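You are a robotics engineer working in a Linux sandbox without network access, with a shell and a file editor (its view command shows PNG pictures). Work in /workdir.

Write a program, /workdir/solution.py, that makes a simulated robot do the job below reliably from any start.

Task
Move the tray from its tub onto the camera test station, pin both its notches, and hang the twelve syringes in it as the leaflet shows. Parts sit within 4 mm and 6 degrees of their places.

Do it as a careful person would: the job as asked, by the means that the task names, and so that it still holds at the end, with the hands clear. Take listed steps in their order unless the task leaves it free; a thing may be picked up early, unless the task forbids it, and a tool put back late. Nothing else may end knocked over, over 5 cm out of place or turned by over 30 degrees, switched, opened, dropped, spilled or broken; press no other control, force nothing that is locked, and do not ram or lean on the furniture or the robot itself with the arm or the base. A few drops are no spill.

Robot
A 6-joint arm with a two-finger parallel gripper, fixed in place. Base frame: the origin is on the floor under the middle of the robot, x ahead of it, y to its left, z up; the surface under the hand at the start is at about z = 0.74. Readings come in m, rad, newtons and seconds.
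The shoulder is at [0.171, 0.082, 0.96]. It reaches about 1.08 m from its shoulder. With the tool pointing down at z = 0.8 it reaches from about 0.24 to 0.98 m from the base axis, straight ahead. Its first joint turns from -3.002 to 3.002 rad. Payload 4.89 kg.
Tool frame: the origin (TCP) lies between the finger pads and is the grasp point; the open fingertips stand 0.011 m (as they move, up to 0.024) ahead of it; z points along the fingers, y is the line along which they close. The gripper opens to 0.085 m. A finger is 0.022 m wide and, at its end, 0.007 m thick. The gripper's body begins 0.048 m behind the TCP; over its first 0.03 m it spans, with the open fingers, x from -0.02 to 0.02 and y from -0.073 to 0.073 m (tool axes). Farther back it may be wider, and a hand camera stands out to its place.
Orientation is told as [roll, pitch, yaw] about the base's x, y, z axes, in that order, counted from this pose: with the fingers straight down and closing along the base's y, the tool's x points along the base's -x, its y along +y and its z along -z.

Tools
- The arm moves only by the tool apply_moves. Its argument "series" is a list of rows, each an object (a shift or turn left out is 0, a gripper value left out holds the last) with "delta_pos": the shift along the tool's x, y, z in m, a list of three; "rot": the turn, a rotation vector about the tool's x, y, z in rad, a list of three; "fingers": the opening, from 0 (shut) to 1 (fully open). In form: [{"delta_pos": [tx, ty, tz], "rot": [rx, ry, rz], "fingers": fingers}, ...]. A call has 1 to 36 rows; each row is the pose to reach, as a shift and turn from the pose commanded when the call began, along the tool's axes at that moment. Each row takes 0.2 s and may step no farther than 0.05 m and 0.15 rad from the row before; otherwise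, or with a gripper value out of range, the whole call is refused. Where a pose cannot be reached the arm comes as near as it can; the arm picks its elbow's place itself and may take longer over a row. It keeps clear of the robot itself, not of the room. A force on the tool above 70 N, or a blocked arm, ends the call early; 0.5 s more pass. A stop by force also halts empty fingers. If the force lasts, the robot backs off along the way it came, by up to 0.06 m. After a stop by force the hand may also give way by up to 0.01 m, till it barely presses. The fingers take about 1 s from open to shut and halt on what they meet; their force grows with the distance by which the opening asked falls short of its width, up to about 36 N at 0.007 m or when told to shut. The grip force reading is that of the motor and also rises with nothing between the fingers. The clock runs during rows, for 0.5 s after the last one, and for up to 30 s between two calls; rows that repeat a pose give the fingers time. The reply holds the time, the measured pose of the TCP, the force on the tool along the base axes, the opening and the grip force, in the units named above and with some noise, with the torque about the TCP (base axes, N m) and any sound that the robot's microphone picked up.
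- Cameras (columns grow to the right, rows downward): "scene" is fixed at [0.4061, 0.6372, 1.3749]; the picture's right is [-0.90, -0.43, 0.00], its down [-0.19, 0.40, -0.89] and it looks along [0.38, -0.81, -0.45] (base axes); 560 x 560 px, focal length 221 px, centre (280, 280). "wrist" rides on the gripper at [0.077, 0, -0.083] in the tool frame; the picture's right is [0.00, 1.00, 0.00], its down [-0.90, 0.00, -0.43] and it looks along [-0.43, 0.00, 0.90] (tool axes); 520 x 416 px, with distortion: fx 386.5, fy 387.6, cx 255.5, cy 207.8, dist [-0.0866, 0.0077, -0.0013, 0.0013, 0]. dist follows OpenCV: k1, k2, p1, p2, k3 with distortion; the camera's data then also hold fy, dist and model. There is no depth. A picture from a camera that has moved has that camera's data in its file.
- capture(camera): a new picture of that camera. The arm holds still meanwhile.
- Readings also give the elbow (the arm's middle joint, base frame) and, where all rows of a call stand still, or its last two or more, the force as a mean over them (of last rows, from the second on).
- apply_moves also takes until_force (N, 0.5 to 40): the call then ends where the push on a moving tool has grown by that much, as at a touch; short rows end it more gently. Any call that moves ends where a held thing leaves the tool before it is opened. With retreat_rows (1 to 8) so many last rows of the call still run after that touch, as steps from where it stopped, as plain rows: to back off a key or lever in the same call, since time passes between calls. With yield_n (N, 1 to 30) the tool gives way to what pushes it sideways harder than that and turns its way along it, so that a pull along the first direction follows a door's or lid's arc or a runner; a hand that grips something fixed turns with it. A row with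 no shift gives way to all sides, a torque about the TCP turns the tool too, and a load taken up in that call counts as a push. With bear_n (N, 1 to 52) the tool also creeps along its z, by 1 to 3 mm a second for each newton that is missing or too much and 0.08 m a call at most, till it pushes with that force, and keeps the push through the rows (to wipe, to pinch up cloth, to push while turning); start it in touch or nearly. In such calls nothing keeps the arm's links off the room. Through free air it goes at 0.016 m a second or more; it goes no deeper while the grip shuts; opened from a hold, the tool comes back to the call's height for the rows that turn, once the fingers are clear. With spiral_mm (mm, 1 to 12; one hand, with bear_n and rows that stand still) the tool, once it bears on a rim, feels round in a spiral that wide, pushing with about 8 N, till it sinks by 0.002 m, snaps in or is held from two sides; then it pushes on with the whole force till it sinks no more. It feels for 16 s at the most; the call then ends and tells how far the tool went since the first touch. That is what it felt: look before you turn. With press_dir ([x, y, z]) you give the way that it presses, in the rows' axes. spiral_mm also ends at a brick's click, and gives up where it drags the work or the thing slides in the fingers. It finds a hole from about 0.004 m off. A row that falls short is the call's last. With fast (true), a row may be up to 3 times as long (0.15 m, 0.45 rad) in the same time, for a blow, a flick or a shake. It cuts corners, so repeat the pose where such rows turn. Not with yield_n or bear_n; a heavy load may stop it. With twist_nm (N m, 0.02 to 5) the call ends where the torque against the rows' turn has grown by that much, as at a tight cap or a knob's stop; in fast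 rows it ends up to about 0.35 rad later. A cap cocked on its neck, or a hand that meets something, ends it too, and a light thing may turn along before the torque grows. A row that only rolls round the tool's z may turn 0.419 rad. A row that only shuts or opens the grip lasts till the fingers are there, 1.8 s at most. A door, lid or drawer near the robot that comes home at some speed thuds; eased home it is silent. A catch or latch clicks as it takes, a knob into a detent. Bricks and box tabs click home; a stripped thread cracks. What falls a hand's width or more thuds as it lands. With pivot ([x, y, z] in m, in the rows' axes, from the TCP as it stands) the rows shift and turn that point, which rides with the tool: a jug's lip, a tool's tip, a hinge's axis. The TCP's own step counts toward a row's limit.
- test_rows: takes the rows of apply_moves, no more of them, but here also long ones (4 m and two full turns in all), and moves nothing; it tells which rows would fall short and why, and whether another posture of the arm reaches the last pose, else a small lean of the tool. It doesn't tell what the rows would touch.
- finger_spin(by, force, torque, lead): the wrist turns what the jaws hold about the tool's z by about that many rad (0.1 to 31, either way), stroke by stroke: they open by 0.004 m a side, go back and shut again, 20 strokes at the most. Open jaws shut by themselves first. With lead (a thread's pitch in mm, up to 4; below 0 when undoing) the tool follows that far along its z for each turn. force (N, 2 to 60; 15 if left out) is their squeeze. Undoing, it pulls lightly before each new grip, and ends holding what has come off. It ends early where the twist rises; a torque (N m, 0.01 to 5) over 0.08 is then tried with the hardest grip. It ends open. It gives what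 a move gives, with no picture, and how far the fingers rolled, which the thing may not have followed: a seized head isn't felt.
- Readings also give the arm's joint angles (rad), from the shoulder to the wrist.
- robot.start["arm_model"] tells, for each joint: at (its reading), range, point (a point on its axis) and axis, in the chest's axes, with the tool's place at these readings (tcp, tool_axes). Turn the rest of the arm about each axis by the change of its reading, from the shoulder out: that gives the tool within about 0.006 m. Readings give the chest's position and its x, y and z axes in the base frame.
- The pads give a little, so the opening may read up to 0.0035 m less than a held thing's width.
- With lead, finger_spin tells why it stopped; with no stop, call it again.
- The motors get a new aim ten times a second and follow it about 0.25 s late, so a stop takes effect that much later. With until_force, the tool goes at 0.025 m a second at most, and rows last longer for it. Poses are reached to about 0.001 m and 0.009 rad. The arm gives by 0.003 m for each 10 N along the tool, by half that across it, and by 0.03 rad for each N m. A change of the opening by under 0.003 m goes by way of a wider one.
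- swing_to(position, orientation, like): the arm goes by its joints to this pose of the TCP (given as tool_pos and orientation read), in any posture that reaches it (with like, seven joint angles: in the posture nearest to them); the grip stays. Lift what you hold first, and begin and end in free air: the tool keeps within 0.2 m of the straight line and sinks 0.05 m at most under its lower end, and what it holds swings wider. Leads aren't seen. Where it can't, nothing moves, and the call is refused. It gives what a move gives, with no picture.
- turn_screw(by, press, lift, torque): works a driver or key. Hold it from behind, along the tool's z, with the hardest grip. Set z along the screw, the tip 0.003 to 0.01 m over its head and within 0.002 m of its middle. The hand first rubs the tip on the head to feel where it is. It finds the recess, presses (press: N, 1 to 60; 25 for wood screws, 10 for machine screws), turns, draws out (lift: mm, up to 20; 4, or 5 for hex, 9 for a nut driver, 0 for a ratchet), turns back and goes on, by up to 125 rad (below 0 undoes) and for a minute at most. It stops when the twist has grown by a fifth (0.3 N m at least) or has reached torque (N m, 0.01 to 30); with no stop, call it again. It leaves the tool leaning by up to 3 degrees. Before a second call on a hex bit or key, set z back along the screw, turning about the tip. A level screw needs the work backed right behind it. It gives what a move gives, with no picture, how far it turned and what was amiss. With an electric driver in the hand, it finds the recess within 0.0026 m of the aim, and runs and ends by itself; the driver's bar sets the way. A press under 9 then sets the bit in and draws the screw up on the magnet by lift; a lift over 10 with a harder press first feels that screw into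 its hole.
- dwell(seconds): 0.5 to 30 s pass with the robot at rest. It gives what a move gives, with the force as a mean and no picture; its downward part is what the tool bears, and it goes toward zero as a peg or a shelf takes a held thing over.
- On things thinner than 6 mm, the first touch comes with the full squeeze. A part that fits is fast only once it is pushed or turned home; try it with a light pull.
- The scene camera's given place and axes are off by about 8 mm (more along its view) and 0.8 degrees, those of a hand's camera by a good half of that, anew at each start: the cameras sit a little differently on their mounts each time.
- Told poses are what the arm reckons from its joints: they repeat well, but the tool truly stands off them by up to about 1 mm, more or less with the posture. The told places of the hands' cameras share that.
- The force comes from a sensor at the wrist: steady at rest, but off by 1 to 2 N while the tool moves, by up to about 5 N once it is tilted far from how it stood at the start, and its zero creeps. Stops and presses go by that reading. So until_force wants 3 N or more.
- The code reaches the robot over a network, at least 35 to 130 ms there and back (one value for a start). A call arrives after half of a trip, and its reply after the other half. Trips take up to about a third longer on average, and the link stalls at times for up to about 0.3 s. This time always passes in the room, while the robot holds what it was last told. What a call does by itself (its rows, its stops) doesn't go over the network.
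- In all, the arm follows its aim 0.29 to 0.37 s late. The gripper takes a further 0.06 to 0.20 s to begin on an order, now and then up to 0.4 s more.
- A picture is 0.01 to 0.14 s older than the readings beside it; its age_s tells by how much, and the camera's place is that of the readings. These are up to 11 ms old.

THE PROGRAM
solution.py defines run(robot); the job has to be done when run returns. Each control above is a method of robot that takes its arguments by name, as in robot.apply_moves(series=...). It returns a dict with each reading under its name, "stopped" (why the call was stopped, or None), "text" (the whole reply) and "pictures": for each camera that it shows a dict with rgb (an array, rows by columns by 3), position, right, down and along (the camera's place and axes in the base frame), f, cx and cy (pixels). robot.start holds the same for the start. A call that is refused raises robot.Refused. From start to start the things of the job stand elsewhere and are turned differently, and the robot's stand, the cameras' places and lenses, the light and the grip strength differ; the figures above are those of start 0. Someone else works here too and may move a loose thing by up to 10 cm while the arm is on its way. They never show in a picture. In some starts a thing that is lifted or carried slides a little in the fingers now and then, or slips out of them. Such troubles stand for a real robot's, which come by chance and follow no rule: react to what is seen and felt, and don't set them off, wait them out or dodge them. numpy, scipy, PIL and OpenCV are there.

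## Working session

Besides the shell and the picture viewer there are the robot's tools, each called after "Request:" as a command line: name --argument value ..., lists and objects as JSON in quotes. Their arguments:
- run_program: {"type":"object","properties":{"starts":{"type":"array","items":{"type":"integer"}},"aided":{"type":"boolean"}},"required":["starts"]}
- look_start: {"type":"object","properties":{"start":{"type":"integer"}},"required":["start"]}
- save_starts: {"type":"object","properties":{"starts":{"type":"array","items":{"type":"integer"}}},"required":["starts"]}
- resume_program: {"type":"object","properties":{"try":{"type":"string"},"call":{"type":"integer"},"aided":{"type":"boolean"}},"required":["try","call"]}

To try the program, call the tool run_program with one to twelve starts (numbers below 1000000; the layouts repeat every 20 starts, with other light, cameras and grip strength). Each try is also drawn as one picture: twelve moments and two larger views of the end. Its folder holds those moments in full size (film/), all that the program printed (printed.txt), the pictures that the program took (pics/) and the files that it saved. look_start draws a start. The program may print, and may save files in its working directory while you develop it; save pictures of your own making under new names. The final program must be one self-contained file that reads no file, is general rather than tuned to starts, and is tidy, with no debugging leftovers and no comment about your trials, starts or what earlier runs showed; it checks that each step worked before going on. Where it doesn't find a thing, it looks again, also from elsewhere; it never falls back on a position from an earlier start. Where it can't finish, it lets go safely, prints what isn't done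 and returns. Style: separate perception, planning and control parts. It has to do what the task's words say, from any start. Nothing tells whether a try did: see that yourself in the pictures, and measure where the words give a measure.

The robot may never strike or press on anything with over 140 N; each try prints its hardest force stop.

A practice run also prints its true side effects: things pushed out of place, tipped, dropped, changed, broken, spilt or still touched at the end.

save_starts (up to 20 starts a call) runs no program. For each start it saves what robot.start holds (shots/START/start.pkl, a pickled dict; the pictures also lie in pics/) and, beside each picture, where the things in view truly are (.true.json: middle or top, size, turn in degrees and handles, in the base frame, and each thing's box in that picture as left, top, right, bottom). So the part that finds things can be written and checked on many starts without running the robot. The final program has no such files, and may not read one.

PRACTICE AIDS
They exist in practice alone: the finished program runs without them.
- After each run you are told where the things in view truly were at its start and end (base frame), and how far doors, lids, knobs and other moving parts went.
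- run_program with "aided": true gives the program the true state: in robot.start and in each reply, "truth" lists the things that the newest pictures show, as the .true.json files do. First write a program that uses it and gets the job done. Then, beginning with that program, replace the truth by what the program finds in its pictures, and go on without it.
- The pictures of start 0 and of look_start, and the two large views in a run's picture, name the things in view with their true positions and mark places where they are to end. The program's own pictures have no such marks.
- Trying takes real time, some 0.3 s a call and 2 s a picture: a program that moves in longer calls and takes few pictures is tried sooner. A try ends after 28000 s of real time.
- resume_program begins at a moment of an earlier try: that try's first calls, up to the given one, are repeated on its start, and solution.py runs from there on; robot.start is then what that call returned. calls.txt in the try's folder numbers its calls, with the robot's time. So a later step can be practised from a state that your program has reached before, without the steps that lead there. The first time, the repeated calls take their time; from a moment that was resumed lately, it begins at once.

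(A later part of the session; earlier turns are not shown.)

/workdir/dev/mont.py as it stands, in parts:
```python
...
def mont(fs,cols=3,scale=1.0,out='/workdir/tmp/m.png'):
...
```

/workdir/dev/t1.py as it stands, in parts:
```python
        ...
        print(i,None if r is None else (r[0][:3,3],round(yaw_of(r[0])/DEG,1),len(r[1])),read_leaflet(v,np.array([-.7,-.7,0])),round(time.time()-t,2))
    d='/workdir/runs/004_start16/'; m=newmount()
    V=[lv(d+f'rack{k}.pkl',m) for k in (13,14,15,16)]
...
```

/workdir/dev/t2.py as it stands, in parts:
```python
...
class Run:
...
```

Request:
run_program --starts '[30,31,32,33,35,37,38,39,41,42,43,44]'

```text
start 30: the program ran to its end; ended at 515 s after 287 calls; force stops 0; side effects: none; picture: runs/013_start30/film.png
truly, at the start (base frame, m): wide-bore test tray middle [0.943, 0.118, 0.826], turned -144.0 degrees; locating pin middle [0.477, -0.216, 0.841], turned 45.0 degrees; locating pin middle [0.435, -0.258, 0.841], turned 45.0 degrees; red test syringe middle [0.647, -0.357, 0.815], turned 45.0 degrees; red test syringe middle [0.608, -0.318, 0.815], turned 45.0 degrees; red test syringe middle [0.569, -0.279, 0.815], turned 45.0 degrees; red test syringe middle [0.53, -0.24, 0.815], turned 45.0 degrees; blue test syringe middle [0.612, -0.392, 0.815], turned 45.0 degrees; blue test syringe middle [0.573, -0.354, 0.815], turned 45.0 degrees; blue test syringe middle [0.534, -0.315, 0.815], turned 45.0 degrees; blue test syringe middle [0.495, -0.276, 0.815], turned 45.0 degrees; green test syringe middle [0.576, -0.428, 0.815], turned 45.0 degrees; green test syringe middle [0.537, -0.389, 0.815], turned 45.0 degrees; green test syringe middle [0.499, -0.35, 0.815], turned 45.0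 degrees; green test syringe middle [0.46, -0.311, 0.815], turned 45.0 degrees; green clean-room t-shirt middle [0.291, -0.722, 0.76], its own corners (two of the hem, then the upper outer ends) [[0.055, -0.618, 0.742], [0.255, -0.646, 0.741], [0.322, -0.708, 0.758], [0.085, -0.555, 0.745]], the middle of its top edge [0.338, -0.624, 0.747], 24% lying open
truly, at the end (base frame, m): wide-bore test tray middle [0.725, -0.123, 0.845], turned -135.0 degrees; locating pin middle [0.81, -0.038, 0.834], turned 45.0 degrees; locating pin middle [0.639, -0.209, 0.834], turned 45.0 degrees; red test syringe middle [0.713, -0.039, 0.827], turned 45.0 degrees; red test syringe middle [0.671, -0.141, 0.827], turned 45.0 degrees; red test syringe middle [0.732, -0.153, 0.827], turned 45.0 degrees; red test syringe middle [0.833, -0.111, 0.827], turned 45.0 degrees; blue test syringe middle [0.617, -0.135, 0.827], turned 45.0 degrees; blue test syringe middle [0.767, -0.044, 0.827], turned 45.0 degrees; blue test syringe middle [0.684, -0.201, 0.827], turned 45.0 degrees; blue test syringe middle [0.785, -0.159, 0.827], turned 45.0 degrees; green test syringe middle [0.666, -0.087, 0.827], turned 45.0 degrees; green test syringe middle [0.719, -0.092, 0.827], turned 45.0 degrees; green test syringe middle [0.779, -0.105, 0.827], turned 45.0 degrees; green test syringe middle [0.737, -0.206, 0.827], turned 45.0 degrees; leaflet middle [1.023, -0.334, 0.873], turned -140.0 degrees
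Done: the tray is pinned on the station and holds the syringes as the leaflet shows.

start 31: the program ran to its end; ended at 507 s after 285 calls; force stops 0; side effects: none; picture: runs/013_start31/film.png
truly, at the start (base frame, m): wide-bore test tray middle [1.036, -0.08, 0.826], turned -140.0 degrees; locating pin middle [0.513, -0.322, 0.841], turned 45.0 degrees; locating pin middle [0.47, -0.364, 0.841], turned 45.0 degrees; red test syringe middle [0.682, -0.463, 0.815], turned 45.0 degrees; red test syringe middle [0.643, -0.424, 0.815], turned 45.0 degrees; red test syringe middle [0.605, -0.385, 0.815], turned 45.0 degrees; red test syringe middle [0.566, -0.346, 0.815], turned 45.0 degrees; blue test syringe middle [0.647, -0.499, 0.815], turned 45.0 degrees; blue test syringe middle [0.608, -0.46, 0.815], turned 45.0 degrees; blue test syringe middle [0.569, -0.421, 0.815], turned 45.0 degrees; blue test syringe middle [0.53, -0.382, 0.815], turned 45.0 degrees; green test syringe middle [0.612, -0.534, 0.815], turned 45.0 degrees; green test syringe middle [0.573, -0.495, 0.815], turned 45.0 degrees; green test syringe middle [0.534, -0.456, 0.815], turned 45.0 degrees; green test syringe middle [0.495, -0.417, 0.815], turned 45.0 degrees
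truly, at the end (base frame, m): wide-bore test tray middle [0.76, -0.229, 0.845], turned -135.0 degrees; locating pin middle [0.846, -0.144, 0.834], turned 45.0 degrees; locating pin middle [0.674, -0.315, 0.834], turned 45.0 degrees; red test syringe middle [0.748, -0.145, 0.827], turned 45.0 degrees; red test syringe middle [0.706, -0.247, 0.827], turned 45.0 degrees; red test syringe middle [0.766, -0.26, 0.827], turned 45.0 degrees; red test syringe middle [0.868, -0.218, 0.827], turned 45.0 degrees; blue test syringe middle [0.651, -0.241, 0.827], turned 45.0 degrees; blue test syringe middle [0.801, -0.151, 0.827], turned 45.0 degrees; blue test syringe middle [0.717, -0.308, 0.827], turned 45.0 degrees; blue test syringe middle [0.82, -0.266, 0.827], turned 45.0 degrees; green test syringe middle [0.7, -0.193, 0.827], turned 45.0 degrees; green test syringe middle [0.754, -0.2, 0.827], turned 45.0 degrees; green test syringe middle [0.815, -0.212, 0.827], turned 45.0 degrees; green test syringe middle [0.771, -0.314, 0.827], turned 45.0 degrees; leaflet middle [0.973, -0.49, 0.873], turned -135.0 degrees
Done: the tray is pinned on the station and holds the syringes as the leaflet shows.

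start 32: the program ran to its end; ended at 529 s after 284 calls; force stops 0; side effects: none; picture: runs/013_start32/film.png
truly, at the start (base frame, m): wide-bore test tray middle [0.95, 0.086, 0.826], turned -144.0 degrees; locating pin middle [0.407, -0.216, 0.841], turned 45.0 degrees; locating pin middle [0.364, -0.258, 0.841], turned 45.0 degrees; red test syringe middle [0.576, -0.357, 0.815], turned 45.0 degrees; red test syringe middle [0.537, -0.318, 0.815], turned 45.0 degrees; red test syringe middle [0.498, -0.279, 0.815], turned 45.0 degrees; red test syringe middle [0.46, -0.241, 0.815], turned 45.0 degrees; blue test syringe middle [0.541, -0.393, 0.815], turned 45.0 degrees; blue test syringe middle [0.502, -0.354, 0.815], turned 45.0 degrees; blue test syringe middle [0.463, -0.315, 0.815], turned 45.0 degrees; blue test syringe middle [0.424, -0.276, 0.815], turned 45.0 degrees; green test syringe middle [0.505, -0.428, 0.815], turned 45.0 degrees; green test syringe middle [0.467, -0.389, 0.815], turned 45.0 degrees; green test syringe middle [0.428, -0.35, 0.815], turned 45.0 degrees; green test syringe middle [0.389, -0.311, 0.815], turned 45.0 degrees; leaflet middle [0.809, -0.439, 0.873], turned -122.0 degrees
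truly, at the end (base frame, m): wide-bore test tray middle [0.654, -0.123, 0.845], turned -135.0 degrees; locating pin middle [0.74, -0.038, 0.834], turned 45.0 degrees; locating pin middle [0.568, -0.209, 0.834], turned 45.0 degrees; red test syringe middle [0.643, -0.039, 0.827], turned 45.0 degrees; red test syringe middle [0.6, -0.141, 0.827], turned 45.0 degrees; red test syringe middle [0.661, -0.154, 0.827], turned 45.0 degrees; red test syringe middle [0.762, -0.111, 0.827], turned 45.0 degrees; blue test syringe middle [0.546, -0.135, 0.827], turned 45.0 degrees; blue test syringe middle [0.696, -0.044, 0.827], turned 45.0 degrees; blue test syringe middle [0.612, -0.201, 0.827], turned 45.0 degrees; blue test syringe middle [0.714, -0.159, 0.827], turned 45.0 degrees; green test syringe middle [0.594, -0.086, 0.827], turned 45.0 degrees; green test syringe middle [0.648, -0.093, 0.827], turned 45.0 degrees; green test syringe middle [0.709, -0.105, 0.827], turned 45.0 degrees; green test syringe middle [0.666, -0.207, 0.827], turned 45.0 degrees; leaflet middle [0.809, -0.439, 0.873], turned -122.0 degrees
Done: the tray is pinned on the station and holds the syringes as the leaflet shows.

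start 33: the program ran to its end; ended at 523 s after 299 calls; force stops 0; side effects: none; picture: runs/013_start33/film.png
truly, at the start (base frame, m): wide-bore test tray middle [1.021, 0.01, 0.826], turned -144.0 degrees; locating pin middle [0.513, -0.322, 0.841], turned 45.0 degrees; locating pin middle [0.47, -0.364, 0.841], turned 45.0 degrees; red test syringe middle [0.682, -0.463, 0.815], turned 45.0 degrees; red test syringe middle [0.643, -0.424, 0.815], turned 45.0 degrees; red test syringe middle [0.604, -0.386, 0.815], turned 45.0 degrees; red test syringe middle [0.566, -0.347, 0.815], turned 45.0 degrees; blue test syringe middle [0.647, -0.499, 0.815], turned 45.0 degrees; blue test syringe middle [0.608, -0.46, 0.815], turned 45.0 degrees; blue test syringe middle [0.569, -0.421, 0.815], turned 45.0 degrees; blue test syringe middle [0.53, -0.382, 0.815], turned 45.0 degrees; green test syringe middle [0.612, -0.534, 0.815], turned 45.0 degrees; green test syringe middle [0.573, -0.495, 0.815], turned 45.0 degrees; green test syringe middle [0.534, -0.456, 0.815], turned 45.0 degrees; green test syringe middle [0.495, -0.417, 0.815], turned 45.0 degrees
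truly, at the end (base frame, m): wide-bore test tray middle [0.76, -0.23, 0.845], turned -135.0 degrees; locating pin middle [0.846, -0.144, 0.834], turned 45.0 degrees; locating pin middle [0.674, -0.315, 0.834], turned 45.0 degrees; red test syringe middle [0.748, -0.145, 0.827], turned 45.0 degrees; red test syringe middle [0.705, -0.247, 0.827], turned 45.0 degrees; red test syringe middle [0.766, -0.261, 0.827], turned 45.0 degrees; red test syringe middle [0.869, -0.219, 0.827], turned 45.0 degrees; blue test syringe middle [0.651, -0.242, 0.827], turned 45.0 degrees; blue test syringe middle [0.802, -0.152, 0.827], turned 45.0 degrees; blue test syringe middle [0.718, -0.309, 0.827], turned 45.0 degrees; blue test syringe middle [0.82, -0.266, 0.827], turned 45.0 degrees; green test syringe middle [0.7, -0.193, 0.827], turned 45.0 degrees; green test syringe middle [0.754, -0.199, 0.827], turned 45.0 degrees; green test syringe middle [0.814, -0.213, 0.827], turned 45.0 degrees; green test syringe middle [0.772, -0.314, 0.827], turned 45.0 degrees; leaflet middle [1.062, -0.414, 0.873], turned -134.0 degrees
Done: the tray is pinned on the station and holds the syringes as the leaflet shows.

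start 35: the program ran to its end; ended at 501 s after 286 calls; force stops 0; side effects: none; picture: runs/013_start35/film.png
truly, at the start (base frame, m): wide-bore test tray middle [0.986, 0.047, 0.826], turned -143.0 degrees; locating pin middle [0.442, -0.251, 0.841], turned 45.0 degrees; locating pin middle [0.399, -0.294, 0.841], turned 45.0 degrees; red test syringe middle [0.495, -0.276, 0.815], turned 45.0 degrees; green test syringe middle [0.463, -0.385, 0.815], turned 45.0 degrees
truly, at the end (base frame, m): wide-bore test tray middle [0.688, -0.16, 0.845], turned -135.0 degrees; locating pin middle [0.775, -0.074, 0.834], turned 50.0 degrees; locating pin middle [0.604, -0.244, 0.834], turned 45.0 degrees; red test syringe middle [0.676, -0.075, 0.827], turned 45.0 degrees; red test syringe middle [0.634, -0.177, 0.827], turned 45.0 degrees; red test syringe middle [0.694, -0.19, 0.827], turned 45.0 degrees; red test syringe middle [0.796, -0.148, 0.827], turned 45.0 degrees; blue test syringe middle [0.581, -0.172, 0.827], turned 45.0 degrees; blue test syringe middle [0.731, -0.082, 0.827], turned 45.0 degrees; blue test syringe middle [0.646, -0.237, 0.827], turned 45.0 degrees; blue test syringe middle [0.749, -0.196, 0.827], turned 46.0 degrees; green test syringe middle [0.629, -0.124, 0.827], turned 45.0 degrees; green test syringe middle [0.682, -0.129, 0.827], turned 45.0 degrees; green test syringe middle [0.743, -0.142, 0.827], turned 45.0 degrees; green test syringe middle [0.7, -0.244, 0.827], turned 45.0 degrees; leaflet middle [0.888, -0.417, 0.873], turned -139.0 degrees
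Done: the tray is pinned on the station and holds the syringes as the leaflet shows.

start 37: the program ran to its end; ended at 519 s after 287 calls; force stops 0; side effects: none; picture: runs/013_start37/film.png
truly, at the start (base frame, m): wide-bore test tray middle [0.907, -0.054, 0.826], turned -153.0 degrees; locating pin middle [0.371, -0.322, 0.841], turned 45.0 degrees; locating pin middle [0.329, -0.364, 0.841], turned 45.0 degrees; red test syringe middle [0.541, -0.463, 0.815], turned 45.0 degrees; red test syringe middle [0.502, -0.424, 0.815], turned 45.0 degrees; red test syringe middle [0.463, -0.385, 0.815], turned 45.0 degrees; red test syringe middle [0.424, -0.346, 0.815], turned 45.0 degrees; blue test syringe middle [0.506, -0.499, 0.815], turned 45.0 degrees; blue test syringe middle [0.467, -0.46, 0.815], turned 45.0 degrees; blue test syringe middle [0.428, -0.421, 0.815], turned 45.0 degrees; blue test syringe middle [0.389, -0.382, 0.815], turned 45.0 degrees; green test syringe middle [0.47, -0.534, 0.815], turned 45.0 degrees; green test syringe middle [0.431, -0.495, 0.815], turned 45.0 degrees; green test syringe middle [0.392, -0.456, 0.815], turned 45.0 degrees; green test syringe middle [0.354, -0.417, 0.815], turned 45.0 degrees
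truly, at the end (base frame, m): wide-bore test tray middle [0.619, -0.23, 0.845], turned -135.0 degrees; locating pin middle [0.704, -0.144, 0.834], turned 45.0 degrees; locating pin middle [0.533, -0.315, 0.834], turned 45.0 degrees; red test syringe middle [0.607, -0.147, 0.827], turned 45.0 degrees; red test syringe middle [0.565, -0.248, 0.827], turned 45.0 degrees; red test syringe middle [0.625, -0.262, 0.827], turned 45.0 degrees; red test syringe middle [0.727, -0.218, 0.827], turned 45.0 degrees; blue test syringe middle [0.511, -0.242, 0.827], turned 45.0 degrees; blue test syringe middle [0.66, -0.152, 0.827], turned 45.0 degrees; blue test syringe middle [0.577, -0.309, 0.827], turned 45.0 degrees; blue test syringe middle [0.679, -0.267, 0.827], turned 45.0 degrees; green test syringe middle [0.559, -0.195, 0.827], turned 45.0 degrees; green test syringe middle [0.612, -0.2, 0.827], turned 45.0 degrees; green test syringe middle [0.673, -0.213, 0.827], turned 45.0 degrees; green test syringe middle [0.631, -0.315, 0.827], turned 45.0 degrees; leaflet middle [0.907, -0.437, 0.873], turned -134.0 degrees
Done: the tray is pinned on the station and holds the syringes as the leaflet shows.

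start 38: the program ran to its end; ended at 503 s after 284 calls; force stops 0; side effects: none; picture: runs/013_start38/film.png
truly, at the start (base frame, m): wide-bore test tray middle [0.951, 0.112, 0.826], turned -139.0 degrees; locating pin middle [0.442, -0.18, 0.841], turned 45.0 degrees; locating pin middle [0.4, -0.223, 0.841], turned 45.0 degrees; red test syringe middle [0.612, -0.322, 0.815], turned 45.0 degrees; red test syringe middle [0.573, -0.283, 0.815], turned 45.0 degrees; red test syringe middle [0.534, -0.244, 0.815], turned 45.0 degrees; red test syringe middle [0.495, -0.205, 0.815], turned 45.0 degrees; blue test syringe middle [0.576, -0.357, 0.815], turned 45.0 degrees; blue test syringe middle [0.537, -0.318, 0.815], turned 45.0 degrees; blue test syringe middle [0.499, -0.279, 0.815], turned 45.0 degrees; blue test syringe middle [0.46, -0.24, 0.815], turned 45.0 degrees; green test syringe middle [0.541, -0.392, 0.815], turned 45.0 degrees; green test syringe middle [0.502, -0.354, 0.815], turned 45.0 degrees; green test syringe middle [0.463, -0.315, 0.815], turned 45.0 degrees; green test syringe middle [0.424, -0.276, 0.815], turned 45.0 degrees
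truly, at the end (base frame, m): wide-bore test tray middle [0.689, -0.087, 0.845], turned -135.0 degrees; locating pin middle [0.775, -0.003, 0.834], turned 45.0 degrees; locating pin middle [0.604, -0.174, 0.834], turned 45.0 degrees; red test syringe middle [0.677, -0.003, 0.827], turned 45.0 degrees; red test syringe middle [0.635, -0.105, 0.827], turned 45.0 degrees; red test syringe middle [0.696, -0.117, 0.827], turned 45.0 degrees; red test syringe middle [0.798, -0.075, 0.827], turned 45.0 degrees; blue test syringe middle [0.581, -0.099, 0.827], turned 45.0 degrees; blue test syringe middle [0.731, -0.008, 0.827], turned 45.0 degrees; blue test syringe middle [0.648, -0.166, 0.827], turned 45.0 degrees; blue test syringe middle [0.75, -0.123, 0.827], turned 46.0 degrees; green test syringe middle [0.629, -0.051, 0.827], turned 45.0 degrees; green test syringe middle [0.683, -0.056, 0.827], turned 45.0 degrees; green test syringe middle [0.744, -0.069, 0.827], turned 45.0 degrees; green test syringe middle [0.702, -0.171, 0.827], turned 45.0 degrees; leaflet middle [1.008, -0.31, 0.873], turned -134.0 degrees
Done: the tray is pinned on the station and holds the syringes as the leaflet shows.

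start 39: the program ran to its end; ended at 513 s after 286 calls; force stops 0; side effects: none; picture: runs/013_start39/film.png
truly, at the start (base frame, m): wide-bore test tray middle [0.939, 0.004, 0.826], turned -113.0 degrees; locating pin middle [0.407, -0.286, 0.841], turned 45.0 degrees; locating pin middle [0.364, -0.329, 0.841], turned 45.0 degrees; red test syringe middle [0.576, -0.428, 0.815], turned 45.0 degrees; red test syringe middle [0.537, -0.389, 0.815], turned 45.0 degrees; red test syringe middle [0.498, -0.35, 0.815], turned 45.0 degrees; red test syringe middle [0.46, -0.311, 0.815], turned 45.0 degrees; blue test syringe middle [0.463, -0.385, 0.815], turned 45.0 degrees; blue test syringe middle [0.424, -0.347, 0.815], turned 45.0 degrees
truly, at the end (base frame, m): wide-bore test tray middle [0.654, -0.194, 0.845], turned -135.0 degrees; locating pin middle [0.74, -0.11, 0.834], turned 45.0 degrees; locating pin middle [0.568, -0.28, 0.834], turned 45.0 degrees; red test syringe middle [0.642, -0.11, 0.827], turned 45.0 degrees; red test syringe middle [0.6, -0.211, 0.827], turned 45.0 degrees; red test syringe middle [0.66, -0.225, 0.827], turned 45.0 degrees; red test syringe middle [0.762, -0.182, 0.827], turned 45.0 degrees; blue test syringe middle [0.546, -0.206, 0.827], turned 45.0 degrees; blue test syringe middle [0.696, -0.116, 0.827], turned 45.0 degrees; blue test syringe middle [0.612, -0.273, 0.827], turned 45.0 degrees; blue test syringe middle [0.714, -0.231, 0.827], turned 45.0 degrees; green test syringe middle [0.594, -0.158, 0.827], turned 45.0 degrees; green test syringe middle [0.647, -0.164, 0.827], turned 45.0 degrees; green test syringe middle [0.708, -0.177, 0.827], turned 45.0 degrees; green test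 syringe middle [0.666, -0.278, 0.827], turned 45.0 degrees; leaflet middle [0.855, -0.497, 0.873], turned -143.0 degrees
Done: the tray is pinned on the station and holds the syringes as the leaflet shows.

start 41: the program ran to its end; ended at 503 s after 284 calls; force stops 0; side effects: none; picture: runs/013_start41/film.png
truly, at the start (base frame, m): wide-bore test tray middle [0.946, 0.162, 0.826], turned -105.0 degrees; locating pin middle [0.442, -0.18, 0.841], turned 45.0 degrees; locating pin middle [0.4, -0.223, 0.841], turned 45.0 degrees; red test syringe middle [0.612, -0.322, 0.815], turned 45.0 degrees; red test syringe middle [0.573, -0.283, 0.815], turned 45.0 degrees; red test syringe middle [0.534, -0.244, 0.815], turned 45.0 degrees; red test syringe middle [0.495, -0.205, 0.815], turned 45.0 degrees; blue test syringe middle [0.576, -0.357, 0.815], turned 45.0 degrees; blue test syringe middle [0.537, -0.318, 0.815], turned 45.0 degrees; blue test syringe middle [0.499, -0.279, 0.815], turned 45.0 degrees; blue test syringe middle [0.46, -0.24, 0.815], turned 45.0 degrees; green test syringe middle [0.541, -0.392, 0.815], turned 45.0 degrees; green test syringe middle [0.502, -0.354, 0.815], turned 45.0 degrees; green test syringe middle [0.463, -0.315, 0.815], turned 45.0 degrees; green test syringe middle [0.424, -0.276, 0.815], turned 45.0 degrees
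truly, at the end (base frame, m): wide-bore test tray middle [0.689, -0.088, 0.845], turned -135.0 degrees; locating pin middle [0.775, -0.003, 0.834], turned 45.0 degrees; locating pin middle [0.604, -0.174, 0.834], turned 45.0 degrees; red test syringe middle [0.677, -0.003, 0.827], turned 45.0 degrees; red test syringe middle [0.635, -0.106, 0.827], turned 45.0 degrees; red test syringe middle [0.695, -0.118, 0.827], turned 45.0 degrees; red test syringe middle [0.797, -0.076, 0.827], turned 45.0 degrees; blue test syringe middle [0.581, -0.101, 0.827], turned 45.0 degrees; blue test syringe middle [0.731, -0.009, 0.827], turned 45.0 degrees; blue test syringe middle [0.648, -0.167, 0.827], turned 45.0 degrees; blue test syringe middle [0.749, -0.124, 0.827], turned 45.0 degrees; green test syringe middle [0.629, -0.052, 0.827], turned 45.0 degrees; green test syringe middle [0.683, -0.058, 0.827], turned 45.0 degrees; green test syringe middle [0.744, -0.07, 0.827], turned 45.0 degrees; green test syringe middle [0.701, -0.172, 0.827], turned 45.0 degrees; leaflet middle [0.883, -0.412, 0.873], turned -130.0 degrees
Done: the tray is pinned on the station and holds the syringes as the leaflet shows.

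start 42: the program ran to its end; ended at 498 s after 286 calls; force stops 0; side effects: none; picture: runs/013_start42/film.png
truly, at the start (base frame, m): wide-bore test tray middle [0.98, -0.095, 0.826], turned -135.0 degrees; locating pin middle [0.477, -0.357, 0.841], turned 45.0 degrees; locating pin middle [0.435, -0.4, 0.841], turned 45.0 degrees; red test syringe middle [0.647, -0.499, 0.815], turned 45.0 degrees; red test syringe middle [0.608, -0.46, 0.815], turned 45.0 degrees; red test syringe middle [0.569, -0.421, 0.815], turned 45.0 degrees; red test syringe middle [0.53, -0.382, 0.815], turned 45.0 degrees; blue test syringe middle [0.612, -0.534, 0.815], turned 45.0 degrees; blue test syringe middle [0.573, -0.495, 0.815], turned 45.0 degrees; blue test syringe middle [0.534, -0.456, 0.815], turned 45.0 degrees; blue test syringe middle [0.495, -0.417, 0.815], turned 45.0 degrees; green test syringe middle [0.537, -0.53, 0.815], turned 45.0 degrees; green test syringe middle [0.499, -0.491, 0.815], turned 45.0 degrees; green test syringe middle [0.46, -0.453, 0.815], turned 45.0 degrees
truly, at the end (base frame, m): wide-bore test tray middle [0.725, -0.265, 0.845], turned -135.0 degrees; locating pin middle [0.81, -0.18, 0.834], turned 45.0 degrees; locating pin middle [0.639, -0.35, 0.834], turned 45.0 degrees; red test syringe middle [0.714, -0.181, 0.827], turned 45.0 degrees; red test syringe middle [0.671, -0.283, 0.827], turned 45.0 degrees; red test syringe middle [0.732, -0.296, 0.827], turned 45.0 degrees; red test syringe middle [0.833, -0.254, 0.827], turned 45.0 degrees; blue test syringe middle [0.617, -0.277, 0.827], turned 45.0 degrees; blue test syringe middle [0.768, -0.186, 0.827], turned 45.0 degrees; blue test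 syringe middle [0.684, -0.343, 0.827], turned 45.0 degrees; blue test syringe middle [0.786, -0.302, 0.827], turned 45.0 degrees; green test syringe middle [0.665, -0.229, 0.827], turned 45.0 degrees; green test syringe middle [0.719, -0.235, 0.827], turned 45.0 degrees; green test syringe middle [0.78, -0.247, 0.827], turned 45.0 degrees; green test syringe middle [0.738, -0.349, 0.827], turned 45.0 degrees; test tray tub middle [0.98, -0.095, 0.788], turned -135.0 degrees
Done: the tray is pinned on the station and holds the syringes as the leaflet shows.

start 43: the program ran to its end; ended at 546 s after 313 calls; force stops 0; side effects: none; picture: runs/013_start43/film.png
truly, at the start (base frame, m): wide-bore test tray middle [0.974, 0.124, 0.826], turned -150.0 degrees; locating pin middle [0.442, -0.18, 0.841], turned 45.0 degrees; locating pin middle [0.399, -0.223, 0.841], turned 45.0 degrees; red test syringe middle [0.612, -0.322, 0.815], turned 45.0 degrees; red test syringe middle [0.573, -0.283, 0.815], turned 45.0 degrees; red test syringe middle [0.534, -0.244, 0.815], turned 45.0 degrees; red test syringe middle [0.495, -0.205, 0.815], turned 45.0 degrees; blue test syringe middle [0.576, -0.357, 0.815], turned 45.0 degrees; blue test syringe middle [0.537, -0.318, 0.815], turned 45.0 degrees; blue test syringe middle [0.498, -0.279, 0.815], turned 45.0 degrees; blue test syringe middle [0.46, -0.241, 0.815], turned 45.0 degrees; green test syringe middle [0.541, -0.393, 0.815], turned 45.0 degrees; green test syringe middle [0.502, -0.354, 0.815], turned 45.0 degrees; green test syringe middle [0.463, -0.315, 0.815], turned 45.0 degrees; green test syringe middle [0.424, -0.276, 0.815], turned 45.0 degrees; green clean-room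 t-shirt middle [0.255, -0.686, 0.76], its own corners (two of the hem, then the upper outer ends) [[0.02, -0.582, 0.742], [0.22, -0.611, 0.741], [0.287, -0.673, 0.758], [0.049, -0.52, 0.745]], the middle of its top edge [0.302, -0.589, 0.747], 24% lying open
truly, at the end (base frame, m): wide-bore test tray middle [0.689, -0.089, 0.845], turned -135.0 degrees; locating pin middle [0.775, -0.003, 0.834], turned 45.0 degrees; locating pin middle [0.604, -0.174, 0.834], turned 45.0 degrees; red test syringe middle [0.676, -0.004, 0.827], turned 45.0 degrees; red test syringe middle [0.635, -0.106, 0.827], turned 45.0 degrees; red test syringe middle [0.696, -0.119, 0.827], turned 45.0 degrees; red test syringe middle [0.797, -0.077, 0.827], turned 46.0 degrees; blue test syringe middle [0.581, -0.101, 0.827], turned 45.0 degrees; blue test syringe middle [0.73, -0.009, 0.827], turned 45.0 degrees; blue test syringe middle [0.648, -0.167, 0.827], turned 45.0 degrees; blue test syringe middle [0.75, -0.124, 0.827], turned 45.0 degrees; green test syringe middle [0.629, -0.053, 0.827], turned 45.0 degrees; green test syringe middle [0.682, -0.058, 0.827], turned 45.0 degrees; green test syringe middle [0.743, -0.071, 0.827], turned 45.0 degrees; green test syringe middle [0.701, -0.172, 0.827], turned 45.0 degrees; leaflet middle [0.877, -0.363, 0.873], turned -151.0 degrees
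Done: the tray is pinned on the station and holds the syringes as the leaflet shows.

start 44: the program ran to its end; ended at 515 s after 286 calls; force stops 0; side effects: none; picture: runs/013_start44/film.png
truly, at the start (base frame, m): wide-bore test tray middle [0.925, 0.099, 0.826], turned -132.0 degrees; locating pin middle [0.407, -0.216, 0.841], turned 45.0 degrees; locating pin middle [0.364, -0.258, 0.841], turned 45.0 degrees; red test syringe middle [0.576, -0.357, 0.815], turned 45.0 degrees; red test syringe middle [0.537, -0.318, 0.815], turned 45.0 degrees; red test syringe middle [0.499, -0.279, 0.815], turned 45.0 degrees; red test syringe middle [0.46, -0.24, 0.815], turned 45.0 degrees; blue test syringe middle [0.541, -0.392, 0.815], turned 45.0 degrees; blue test syringe middle [0.502, -0.354, 0.815], turned 45.0 degrees; blue test syringe middle [0.463, -0.315, 0.815], turned 45.0 degrees; blue test syringe middle [0.424, -0.276, 0.815], turned 45.0 degrees; green test syringe middle [0.506, -0.428, 0.815], turned 45.0 degrees; green test syringe middle [0.467, -0.389, 0.815], turned 45.0 degrees; green test syringe middle [0.428, -0.35, 0.815], turned 45.0 degrees; green test syringe middle [0.389, -0.311, 0.815], turned 45.0 degrees
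truly, at the end (base frame, m): wide-bore test tray middle [0.653, -0.124, 0.845], turned -135.0 degrees; locating pin middle [0.739, -0.038, 0.834], turned 45.0 degrees; locating pin middle [0.569, -0.209, 0.834], turned 45.0 degrees; red test syringe middle [0.642, -0.04, 0.827], turned 45.0 degrees; red test syringe middle [0.598, -0.141, 0.827], turned 45.0 degrees; red test syringe middle [0.66, -0.154, 0.827], turned 45.0 degrees; red test syringe middle [0.761, -0.113, 0.827], turned 45.0 degrees; blue test syringe middle [0.545, -0.136, 0.827], turned 45.0 degrees; blue test syringe middle [0.696, -0.046, 0.827], turned 45.0 degrees; blue test syringe middle [0.611, -0.202, 0.827], turned 45.0 degrees; blue test syringe middle [0.713, -0.16, 0.827], turned 45.0 degrees; green test syringe middle [0.594, -0.088, 0.827], turned 45.0 degrees; green test syringe middle [0.647, -0.094, 0.827], turned 45.0 degrees; green test syringe middle [0.708, -0.106, 0.827], turned 45.0 degrees; green test syringe middle [0.664, -0.208, 0.827], turned 45.0 degrees; leaflet middle [0.96, -0.281, 0.873], turned -123.0 degrees
Done: the tray is pinned on the station and holds the syringes as the leaflet shows.
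```

```bash
cd /workdir; ls runs/013_start43 runs/013_start43/film | head -40; python3 dev/summ.py runs/013_start* | grep -v "last #" | cut -c1-200 | grep -v '^$'
```

```text
runs/013_start43:
calls.txt
film
film.png
log.txt
pics
printed.txt
solution.py
state.pkl

runs/013_start43/film:
00_0s.png
01_28s.png
02_61s.png
03_92s.png
04_115s.png
05_149s.png
06_185s.png
07_233s.png
08_290s.png
09_358s.png
10_446s.png
11_546s.png
===== runs/013_start30
  PIN the left not #57 local [0.031  0.3405 0.3338] 0.468
  PIN the right no #76 inserted True [-0.2053 -0.4976  1.501 ]
===== runs/013_start31
  SYRINGE row 1, n #101 held [ 1.0924  0.7281 -3.7658] [-0.1965 -0.6531 -0.0031] 0.892 [ 0.5294 -0.3813  0.9782]
  SYRINGE row 2, n #135 held [ 0.654  -0.3043 -3.722 ] [ 0.141  -0.1941  0.0168] 0.841 [ 0.533  -0.4553  0.9787]
===== runs/013_start32
===== runs/013_start33
  SYRINGE row 2, n #161 inserted True [-0.4522  0.3714  4.5161]
  SYRINGE row 2, n #165 inserted True [-0.4893 -0.1407 15.0506]
  SYRINGE row 2, n #167 held [ 2.5142  0.0764 -7.9914] [-0.0548  8.6685 -0.0191] 0.624 [ 0.7686 -0.2634  0.922 ]
  SYRINGE row 2, n #169 inserted True [ 0.4377  0.0735 75.7477]
  SYRINGE row 2, n #171 held [-1.5185  0.0679  3.1863] [ 0.1712 -6.4005 -0.0303] 0.852 [ 0.7671 -0.2602  0.9324]
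  SYRINGE row 3, n #236 held [ 2.2562  0.3213 -3.2187] [ 0.2277 -0.4793 -0.0388] 0.883 [ 0.7052 -0.247   0.9811]
===== runs/013_start35
===== runs/013_start37
  PIN the right no #74 local [-0.0832 -1.5056 -0.2296] 0.561
  SYRINGE row 3, n #193 local [-0.2256  1.5781  0.2008] 0.899
===== runs/013_start38
===== runs/013_start39
  PIN the left not #56 local [ 0.1992  0.6903 -0.0318] 0.474
  PIN the left not #58 inserted True [-0.2651 -0.4971  1.5178]
  PIN the right no #73 local [-0.253  -0.4379 -0.1506] 0.455
===== runs/013_start41
  SYRINGE row 4, n #246 standing [-1.6901 -0.0417  0.0034] [-0.4035 -1.3876  0.0005] 1.0 red
===== runs/013_start42
  PIN the left not #56 local [0.4198 0.5017 0.2329] 0.431
===== runs/013_start43
  SYRINGE row 3, n #193 inserted True [-0.3032 -0.8379  4.6945]
  SYRINGE row 3, n #197 inserted True [-0.634   0.3012 63.549 ]
  SYRINGE row 3, n #201 inserted True [-0.3029  0.1852 66.2694]
  SYRINGE row 3, n #203 held [-0.3893  0.0053 -0.9324] [ 0.0244 -0.016   0.0001] 0.654 [ 0.7334 -0.0118  0.9294]
  SYRINGE row 3, n #205 inserted True [ 0.0088 -0.1427  5.6504]
  SYRINGE row 3, n #207 held [-0.0571 -0.018  -0.1937] [-0.056   0.1336 -0.0002] 0.679 [ 0.7312 -0.009   0.9301]
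  SYRINGE row 3, n #209 inserted True [-0.7291  0.4298  5.6288]
  SYRINGE row 3, n #211 held [-0.4939 -0.1233  0.1195] [-0.0078  0.1758 -0.0004] 0.637 [ 0.732  -0.0084  0.9312]
  SYRINGE row 3, n #211 local [-1.5505 -0.0398  0.0428] 0.841
  SYRINGE row 3, n #213 inserted True [-0.6791  0.2325  8.0703]
  SYRINGE row 3, n #215 held [ 2.7615  0.1577 -5.2301] [-0.0937  3.8942 -0.0047] 0.878 [ 0.7325 -0.0127  0.9252]
  SYRINGE row 3, n #215 local [ 2.1573  0.445  -0.0991] 0.848
  SYRINGE row 3, n #217 inserted True [-0.0515  0.4473 58.7043]
  SYRINGE row 3, n #224 standing [-2.6531  0.0251 -0.5013] [ 1.0946  2.8442 -0.0004] 1.0 blue
  SYRINGE row 4, n #289 inserted True [ 0.7504 -0.1807  2.5522]
===== runs/013_start44
```

```bash
cd /workdir && sed -n '/#186 /,/#225 /p' runs/013_start43/log.txt | cut -c1-190; echo; sed -n '/#154 /,/#177 /p' runs/013_start33/log.txt | cut -c1-190
```

```text
   #186 capture
held [-1.1553 -0.0207  0.6052] [ 0.0324  0.0014 -0.0002] 0.75 [ 0.5368 -0.3158  0.9858]
   #187 apply_moves t 333.9 [ 0.7306 -0.0095  1.0085] [-0.005 -0.005 -0.784] F [-0.6, 1.0, 0.3] w 0.015 19.0 
   #188 capture
held [-0.22    0.1868  0.5569] [ 0.0144 -0.0414  0.0001] 0.775 [ 0.7302 -0.0085  0.9832]
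   #189 apply_moves t 335.1 [ 0.7307 -0.0095  1.0085] [-0.002  0.004 -0.784] F [-1.1, 0.8, 0.1] w 0.015 18.7 
   #190 apply_moves t 338.6 [ 0.7315 -0.0094  0.956 ] [ 0.005  0.001 -0.783] F [-1.1, 1.0, -0.7] w 0.015 18.4 
   #191 capture
held [-0.7306 -0.0016  0.4978] [ 0.0187 -0.0016  0.    ] 0.831 [ 0.7307 -0.0076  0.9312]
local [-0.0997  0.2707 -0.1613] 0.83
   #192 apply_moves t 339.9 [ 0.7321 -0.0101  0.9532] [ 0.005  0.001 -0.783] F [-0.9, 0.7, 0.1] w 0.015 18.3 
   #193 apply_moves t 344.5 [ 0.7312 -0.0107  0.8735] [-0.003  0.005 -0.784] F [-0.8, 0.2, 0.5] w 0.015 18.2 stopped in row 18: the force on the tool changed by as much as was asked; the com
inserted True [-0.3032 -0.8379  4.6945]
   #194 apply_moves t 346.8 [ 0.732  -0.0099  0.955 ] [-0.003  0.005 -0.784] F [-1.0, 1.1, -1.4] w 0.015 18.7 
   #195 capture
held [-0.5309 -0.1657  0.5845] [ 0.0015 -0.072  -0.0005] 0.851 [ 0.7305 -0.0079  0.9308]
local [0.6312 1.258  0.0248] 0.855
   #196 apply_moves t 348.0 [ 0.7338 -0.0127  0.9516] [ 0.005  0.003 -0.784] F [-0.3, 0.9, -0.5] w 0.015 18.5 
   #197 apply_moves t 350.2 [ 0.733  -0.0116  0.9318] [ 0.005  0.002 -0.784] F [-0.7, 1.2, -0.7] w 0.015 18.9 stopped in row 8: the force on the tool changed by as much as was asked; the com
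inserted True [-0.634   0.3012 63.549 ]
   #198 apply_moves t 351.5 [ 0.7338 -0.0128  0.9549] [-0.003  0.004 -0.784] F [-0.8, 0.9, 0.0] w 0.015 18.2 
   #199 capture
held [-1.2348  0.0809  1.2303] [-0.0393  0.2114 -0.0001] 0.795 [ 0.7315 -0.0099  0.932 ]
local [ 0.0271  0.0189 -0.0922] 0.85
   #200 apply_moves t 352.7 [ 0.7357 -0.0139  0.9504] [ 0.005  0.003 -0.784] F [-1.2, 0.6, 0.4] w 0.015 18.7 
   #201 apply_moves t 354.8 [ 0.7354 -0.0143  0.9332] [ 0.005  0.002 -0.784] F [-0.5, 1.8, -0.7] w 0.015 18.7 stopped in row 7: the force on the tool changed by as much as was asked; the com
inserted True [-0.3029  0.1852 66.2694]
   #202 apply_moves t 356.1 [ 0.736  -0.0149  0.9533] [-0.004  0.003 -0.784] F [-0.9, 1.2, -0.5] w 0.015 18.2 
   #203 capture
held [-0.3893  0.0053 -0.9324] [ 0.0244 -0.016   0.0001] 0.654 [ 0.7334 -0.0118  0.9294]
local [-0.1604  0.1532  0.0503] 0.847
   #204 apply_moves t 357.8 [ 0.7327 -0.0119  0.9516] [ 0.005  0.002 -0.784] F [-0.4, 0.4, -0.5] w 0.015 18.4 
   #205 apply_moves t 362.4 [ 0.7329 -0.012   0.8736] [ 0.003 -0.007 -0.784] F [-1.1, 1.4, 0.2] w 0.015 18.4 stopped in row 17: the force on the tool changed by as much as was asked; the com
inserted True [ 0.0088 -0.1427  5.6504]
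   #206 apply_moves t 364.7 [ 0.7338 -0.0122  0.9542] [-0.002  0.001 -0.784] F [-1.3, 0.9, 0.1] w 0.015 18.9 
   #207 capture
held [-0.0571 -0.018  -0.1937] [-0.056   0.1336 -0.0002] 0.679 [ 0.7312 -0.009   0.9301]
local [ 0.4218 -0.6126  0.0694] 0.848
   #208 apply_moves t 366.3 [ 0.7349 -0.0116  0.9521] [-0.002  0.003 -0.784] F [-0.6, 0.5, -0.2] w 0.015 18.2 
   #209 apply_moves t 370.7 [ 0.7345 -0.0109  0.8738] [ 0.007  0.002 -0.783] F [-1.9, 1.4, -0.1] w 0.015 18.5 stopped in row 17: the force on the tool changed by as much as was asked; the co
inserted True [-0.7291  0.4298  5.6288]
   #210 apply_moves t 373.0 [ 0.7348 -0.0118  0.9552] [ 0.003 -0.005 -0.784] F [-0.3, 0.5, -0.1] w 0.015 17.7 
   #211 capture
held [-0.4939 -0.1233  0.1195] [-0.0078  0.1758 -0.0004] 0.637 [ 0.732  -0.0084  0.9312]
local [-1.5505 -0.0398  0.0428] 0.841
   #212 apply_moves t 374.8 [ 0.7339 -0.0137  0.9516] [ 0.003 -0.005 -0.784] F [-0.7, 1.6, -0.4] w 0.015 18.7 
   #213 apply_moves t 379.2 [ 0.7331 -0.0129  0.8762] [ 0.003 -0.005 -0.784] F [-0.8, 1.1, -0.4] w 0.015 18.6 stopped in row 17: the force on the tool changed by as much as was asked; the co
inserted True [-0.6791  0.2325  8.0703]
   #214 apply_moves t 381.3 [ 0.7333 -0.0141  0.9544] [-0.003 -0.007 -0.784] F [-1.2, 1.3, -0.4] w 0.015 19.1 
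   #215 capture
held [ 2.7615  0.1577 -5.2301] [-0.0937  3.8942 -0.0047] 0.878 [ 0.7325 -0.0127  0.9252]
local [ 2.1573  0.445  -0.0991] 0.848
   #216 apply_moves t 383.3 [ 0.7329 -0.013   0.9574] [ 0.009 -0.073 -0.784] F [-0.9, 1.0, -1.2] w 0.015 18.3 
   #217 apply_moves t 385.7 [ 0.7327 -0.0131  0.932 ] [ 0.009 -0.073 -0.784] F [-0.4, 1.5, 0.1] w 0.015 18.8 stopped in row 8: the force on the tool changed by as much as was asked; the comm
inserted True [-0.0515  0.4473 58.7043]
   #218 apply_moves t 387.2 [ 0.733  -0.0133  0.9597] [ 0.    -0.07  -0.784] F [-0.5, 1.0, 0.0] w 0.015 18.1 
   #219 capture
held [-0.5875 -0.1686  0.4769] [ 0.0088  0.1364 -0.0003] 0.827 [ 0.733  -0.0128  0.9309]
local [-0.4788  0.7286  0.0542] 0.808
   #220 apply_moves t 388.4 [ 0.7289 -0.0087  0.9567] [-0.002 -0.078 -0.783] F [-0.9, 0.9, 0.1] w 0.015 18.4 
   #221 apply_moves t 393.3 [ 0.7291 -0.0089  0.873 ] [ 0.007 -0.075 -0.786] F [1.0, 0.6, 1.1] w 0.015 18.1 stopped in row 19: the force on the tool changed by as much as was asked; the comm
inserted True [0.7285 0.0245 0.1205]
   #222 apply_moves t 394.6 [ 0.7286 -0.008   0.8729] [ 0.007 -0.075 -0.786] F [-1.0, 0.2, -0.2] w 0.029 0.0 
   #223 apply_moves t 396.0 [ 0.7319 -0.0117  0.9327] [ 0.007 -0.077 -0.785] F [-0.5, 0.9, -1.2] w 0.029 0.0 
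   #224 capture
standing [-2.6531  0.0251 -0.5013] [ 1.0946  2.8442 -0.0004] 1.0 blue
SYRINGE row 3, nest 3 green
   #225 apply_moves t 400.5 [ 0.5021 -0.3529  0.9202] [-0.005  0.004 -0.789] F [-0.5, 1.5, 0.2] w 0.032 0.0 

   #154 capture
held [-1.4711  0.0414  0.7912] [ 0.0138 -0.0266 -0.0001] 0.841 [ 0.6025 -0.3841  0.9856]
   #155 apply_moves t 278.7 [ 0.7666 -0.2612  1.0101] [ 0.     0.    -0.787] F [-1.0, -0.5, -0.7] w 0.016 21.9 
   #156 capture
held [-0.0427 -0.011   0.3287] [-0.02   -0.0516 -0.    ] 0.824 [ 0.7649 -0.2598  0.9843]
   #157 apply_moves t 279.9 [ 0.7665 -0.2613  1.0101] [ 0.     0.    -0.787] F [-1.0, -0.3, -0.9] w 0.016 21.1 
   #158 apply_moves t 283.4 [ 0.7671 -0.2623  0.9562] [ 0.     0.    -0.787] F [-0.6, 0.1, -0.6] w 0.016 21.7 
   #159 capture
held [-0.1788 -0.2078  0.2859] [-0.0143 -0.0975  0.    ] 0.881 [ 0.7651 -0.261   0.9307]
local [-0.1424  0.341   0.0748] 0.863
   #160 apply_moves t 284.7 [ 0.7672 -0.2613  0.9521] [ 0.     0.    -0.787] F [-0.8, -0.2, -0.5] w 0.016 21.3 
   #161 apply_moves t 289.4 [ 0.7674 -0.2611  0.8734] [ 0.     0.    -0.787] F [-1.3, -0.2, 0.1] w 0.016 21.3 stopped in row 18: the force on the tool changed by as much as was asked; the co
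inserted True [-0.4522  0.3714  4.5161]
   #162 apply_moves t 291.6 [ 0.768  -0.2623  0.9553] [-0.002  0.011 -0.787] F [-0.9, -0.1, -0.8] w 0.016 21.3 
   #163 capture
held [-0.5664 -0.0527  0.4776] [-0.0284  0.0008  0.    ] 0.881 [ 0.7654 -0.2604  0.9303]
local [-0.1876  1.1731 -0.1601] 0.839
   #164 apply_moves t 292.9 [ 0.7688 -0.263   0.9515] [ 0.005  0.007 -0.787] F [-1.1, -0.2, -0.5] w 0.016 21.5 
   #165 apply_moves t 297.0 [ 0.7684 -0.2625  0.8833] [ 0.     0.    -0.787] F [-1.1, 0.0, -1.1] w 0.016 21.2 stopped in row 15: the force on the tool changed by as much as was asked; the co
inserted True [-0.4893 -0.1407 15.0506]
   #166 apply_moves t 299.1 [ 0.7691 -0.2634  0.955 ] [ 0.     0.    -0.787] F [-1.1, 0.1, -1.0] w 0.016 21.5 
   #167 capture
held [ 2.5142  0.0764 -7.9914] [-0.0548  8.6685 -0.0191] 0.624 [ 0.7686 -0.2634  0.922 ]
local [-0.1359  0.0383  0.1186] 0.838
   #168 apply_moves t 301.2 [ 0.7651 -0.2589  0.9595] [ 0.    -0.146 -0.787] F [-0.8, -1.5, -1.2] w 0.016 21.1 
   #169 apply_moves t 303.0 [ 0.7655 -0.2592  0.9518] [ 0.    -0.146 -0.787] F [-0.5, -1.0, -0.9] w 0.016 21.8 stopped in row 6: the force on the tool changed by as much as was asked; the co
inserted True [ 0.4377  0.0735 75.7477]
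   #170 apply_moves t 304.1 [ 0.7653 -0.2579  0.9619] [ 0.    -0.146 -0.787] F [-0.5, -1.2, -1.3] w 0.016 21.7 
   #171 capture
held [-1.5185  0.0679  3.1863] [ 0.1712 -6.4005 -0.0303] 0.852 [ 0.7671 -0.2602  0.9324]
local [-0.1313  0.0352  0.0743] 0.856
   #172 apply_moves t 306.0 [ 0.7657 -0.2599  0.9569] [ 0.005 -0.037 -0.787] F [-0.9, -0.6, -0.7] w 0.016 21.8 
   #173 apply_moves t 311.1 [ 0.7661 -0.2602  0.8734] [-0.005 -0.042 -0.78 ] F [-1.2, -0.5, -0.3] w 0.016 21.7 stopped in row 20: the force on the tool changed by as much as was asked; the c
inserted True [ 0.9401 -0.4188  0.319 ]
   #174 apply_moves t 312.3 [ 0.7661 -0.2602  0.8734] [-0.005 -0.042 -0.78 ] F [-1.2, -0.5, -0.5] w 0.029 0.1 
   #175 apply_moves t 313.6 [ 0.767  -0.2609  0.9327] [-0.002 -0.033 -0.789] F [-0.9, -1.0, -0.8] w 0.029 0.0 
   #176 capture
standing [-1.0073 -0.8371 -0.031 ] [-1.6383 -3.6166 -0.0042] 1.0 red
SYRINGE row 2, nest 6 blue
   #177 apply_moves t 316.8 [ 0.5685 -0.4212  0.9182] [ 0.002 -0.009 -0.787] F [-1.0, -0.5, -0.5] w 0.032 0.1 
```

```bash
cd /workdir && cat > tmp/a.py <<'E'
__name__='x'; exec(open('/workdir/dev/t2.py').read())
L=[]
for d,ns in (('013_start43',(191,195,199,203,215)),('013_start33',(159,163,167,171))):
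  R=Run('/workdir/runs/'+d)
  for n in ns:
    k=2
    im=(255*(cv2.imread(R.pic[n])/255.)**0.8).astype(np.uint8)
    im=cv2.resize(im,None,fx=k,fy=k,interpolation=cv2.INTER_CUBIC)[110*k:416*k,170*k:345*k].copy()
    cv2.putText(im,d[-2:]+' #%d'%n,(3,20),0,0.7,(0,255,255),2)
    L.append(im)
mont(L,5)
E
python3 tmp/a.py
```

```text
(no output)
```

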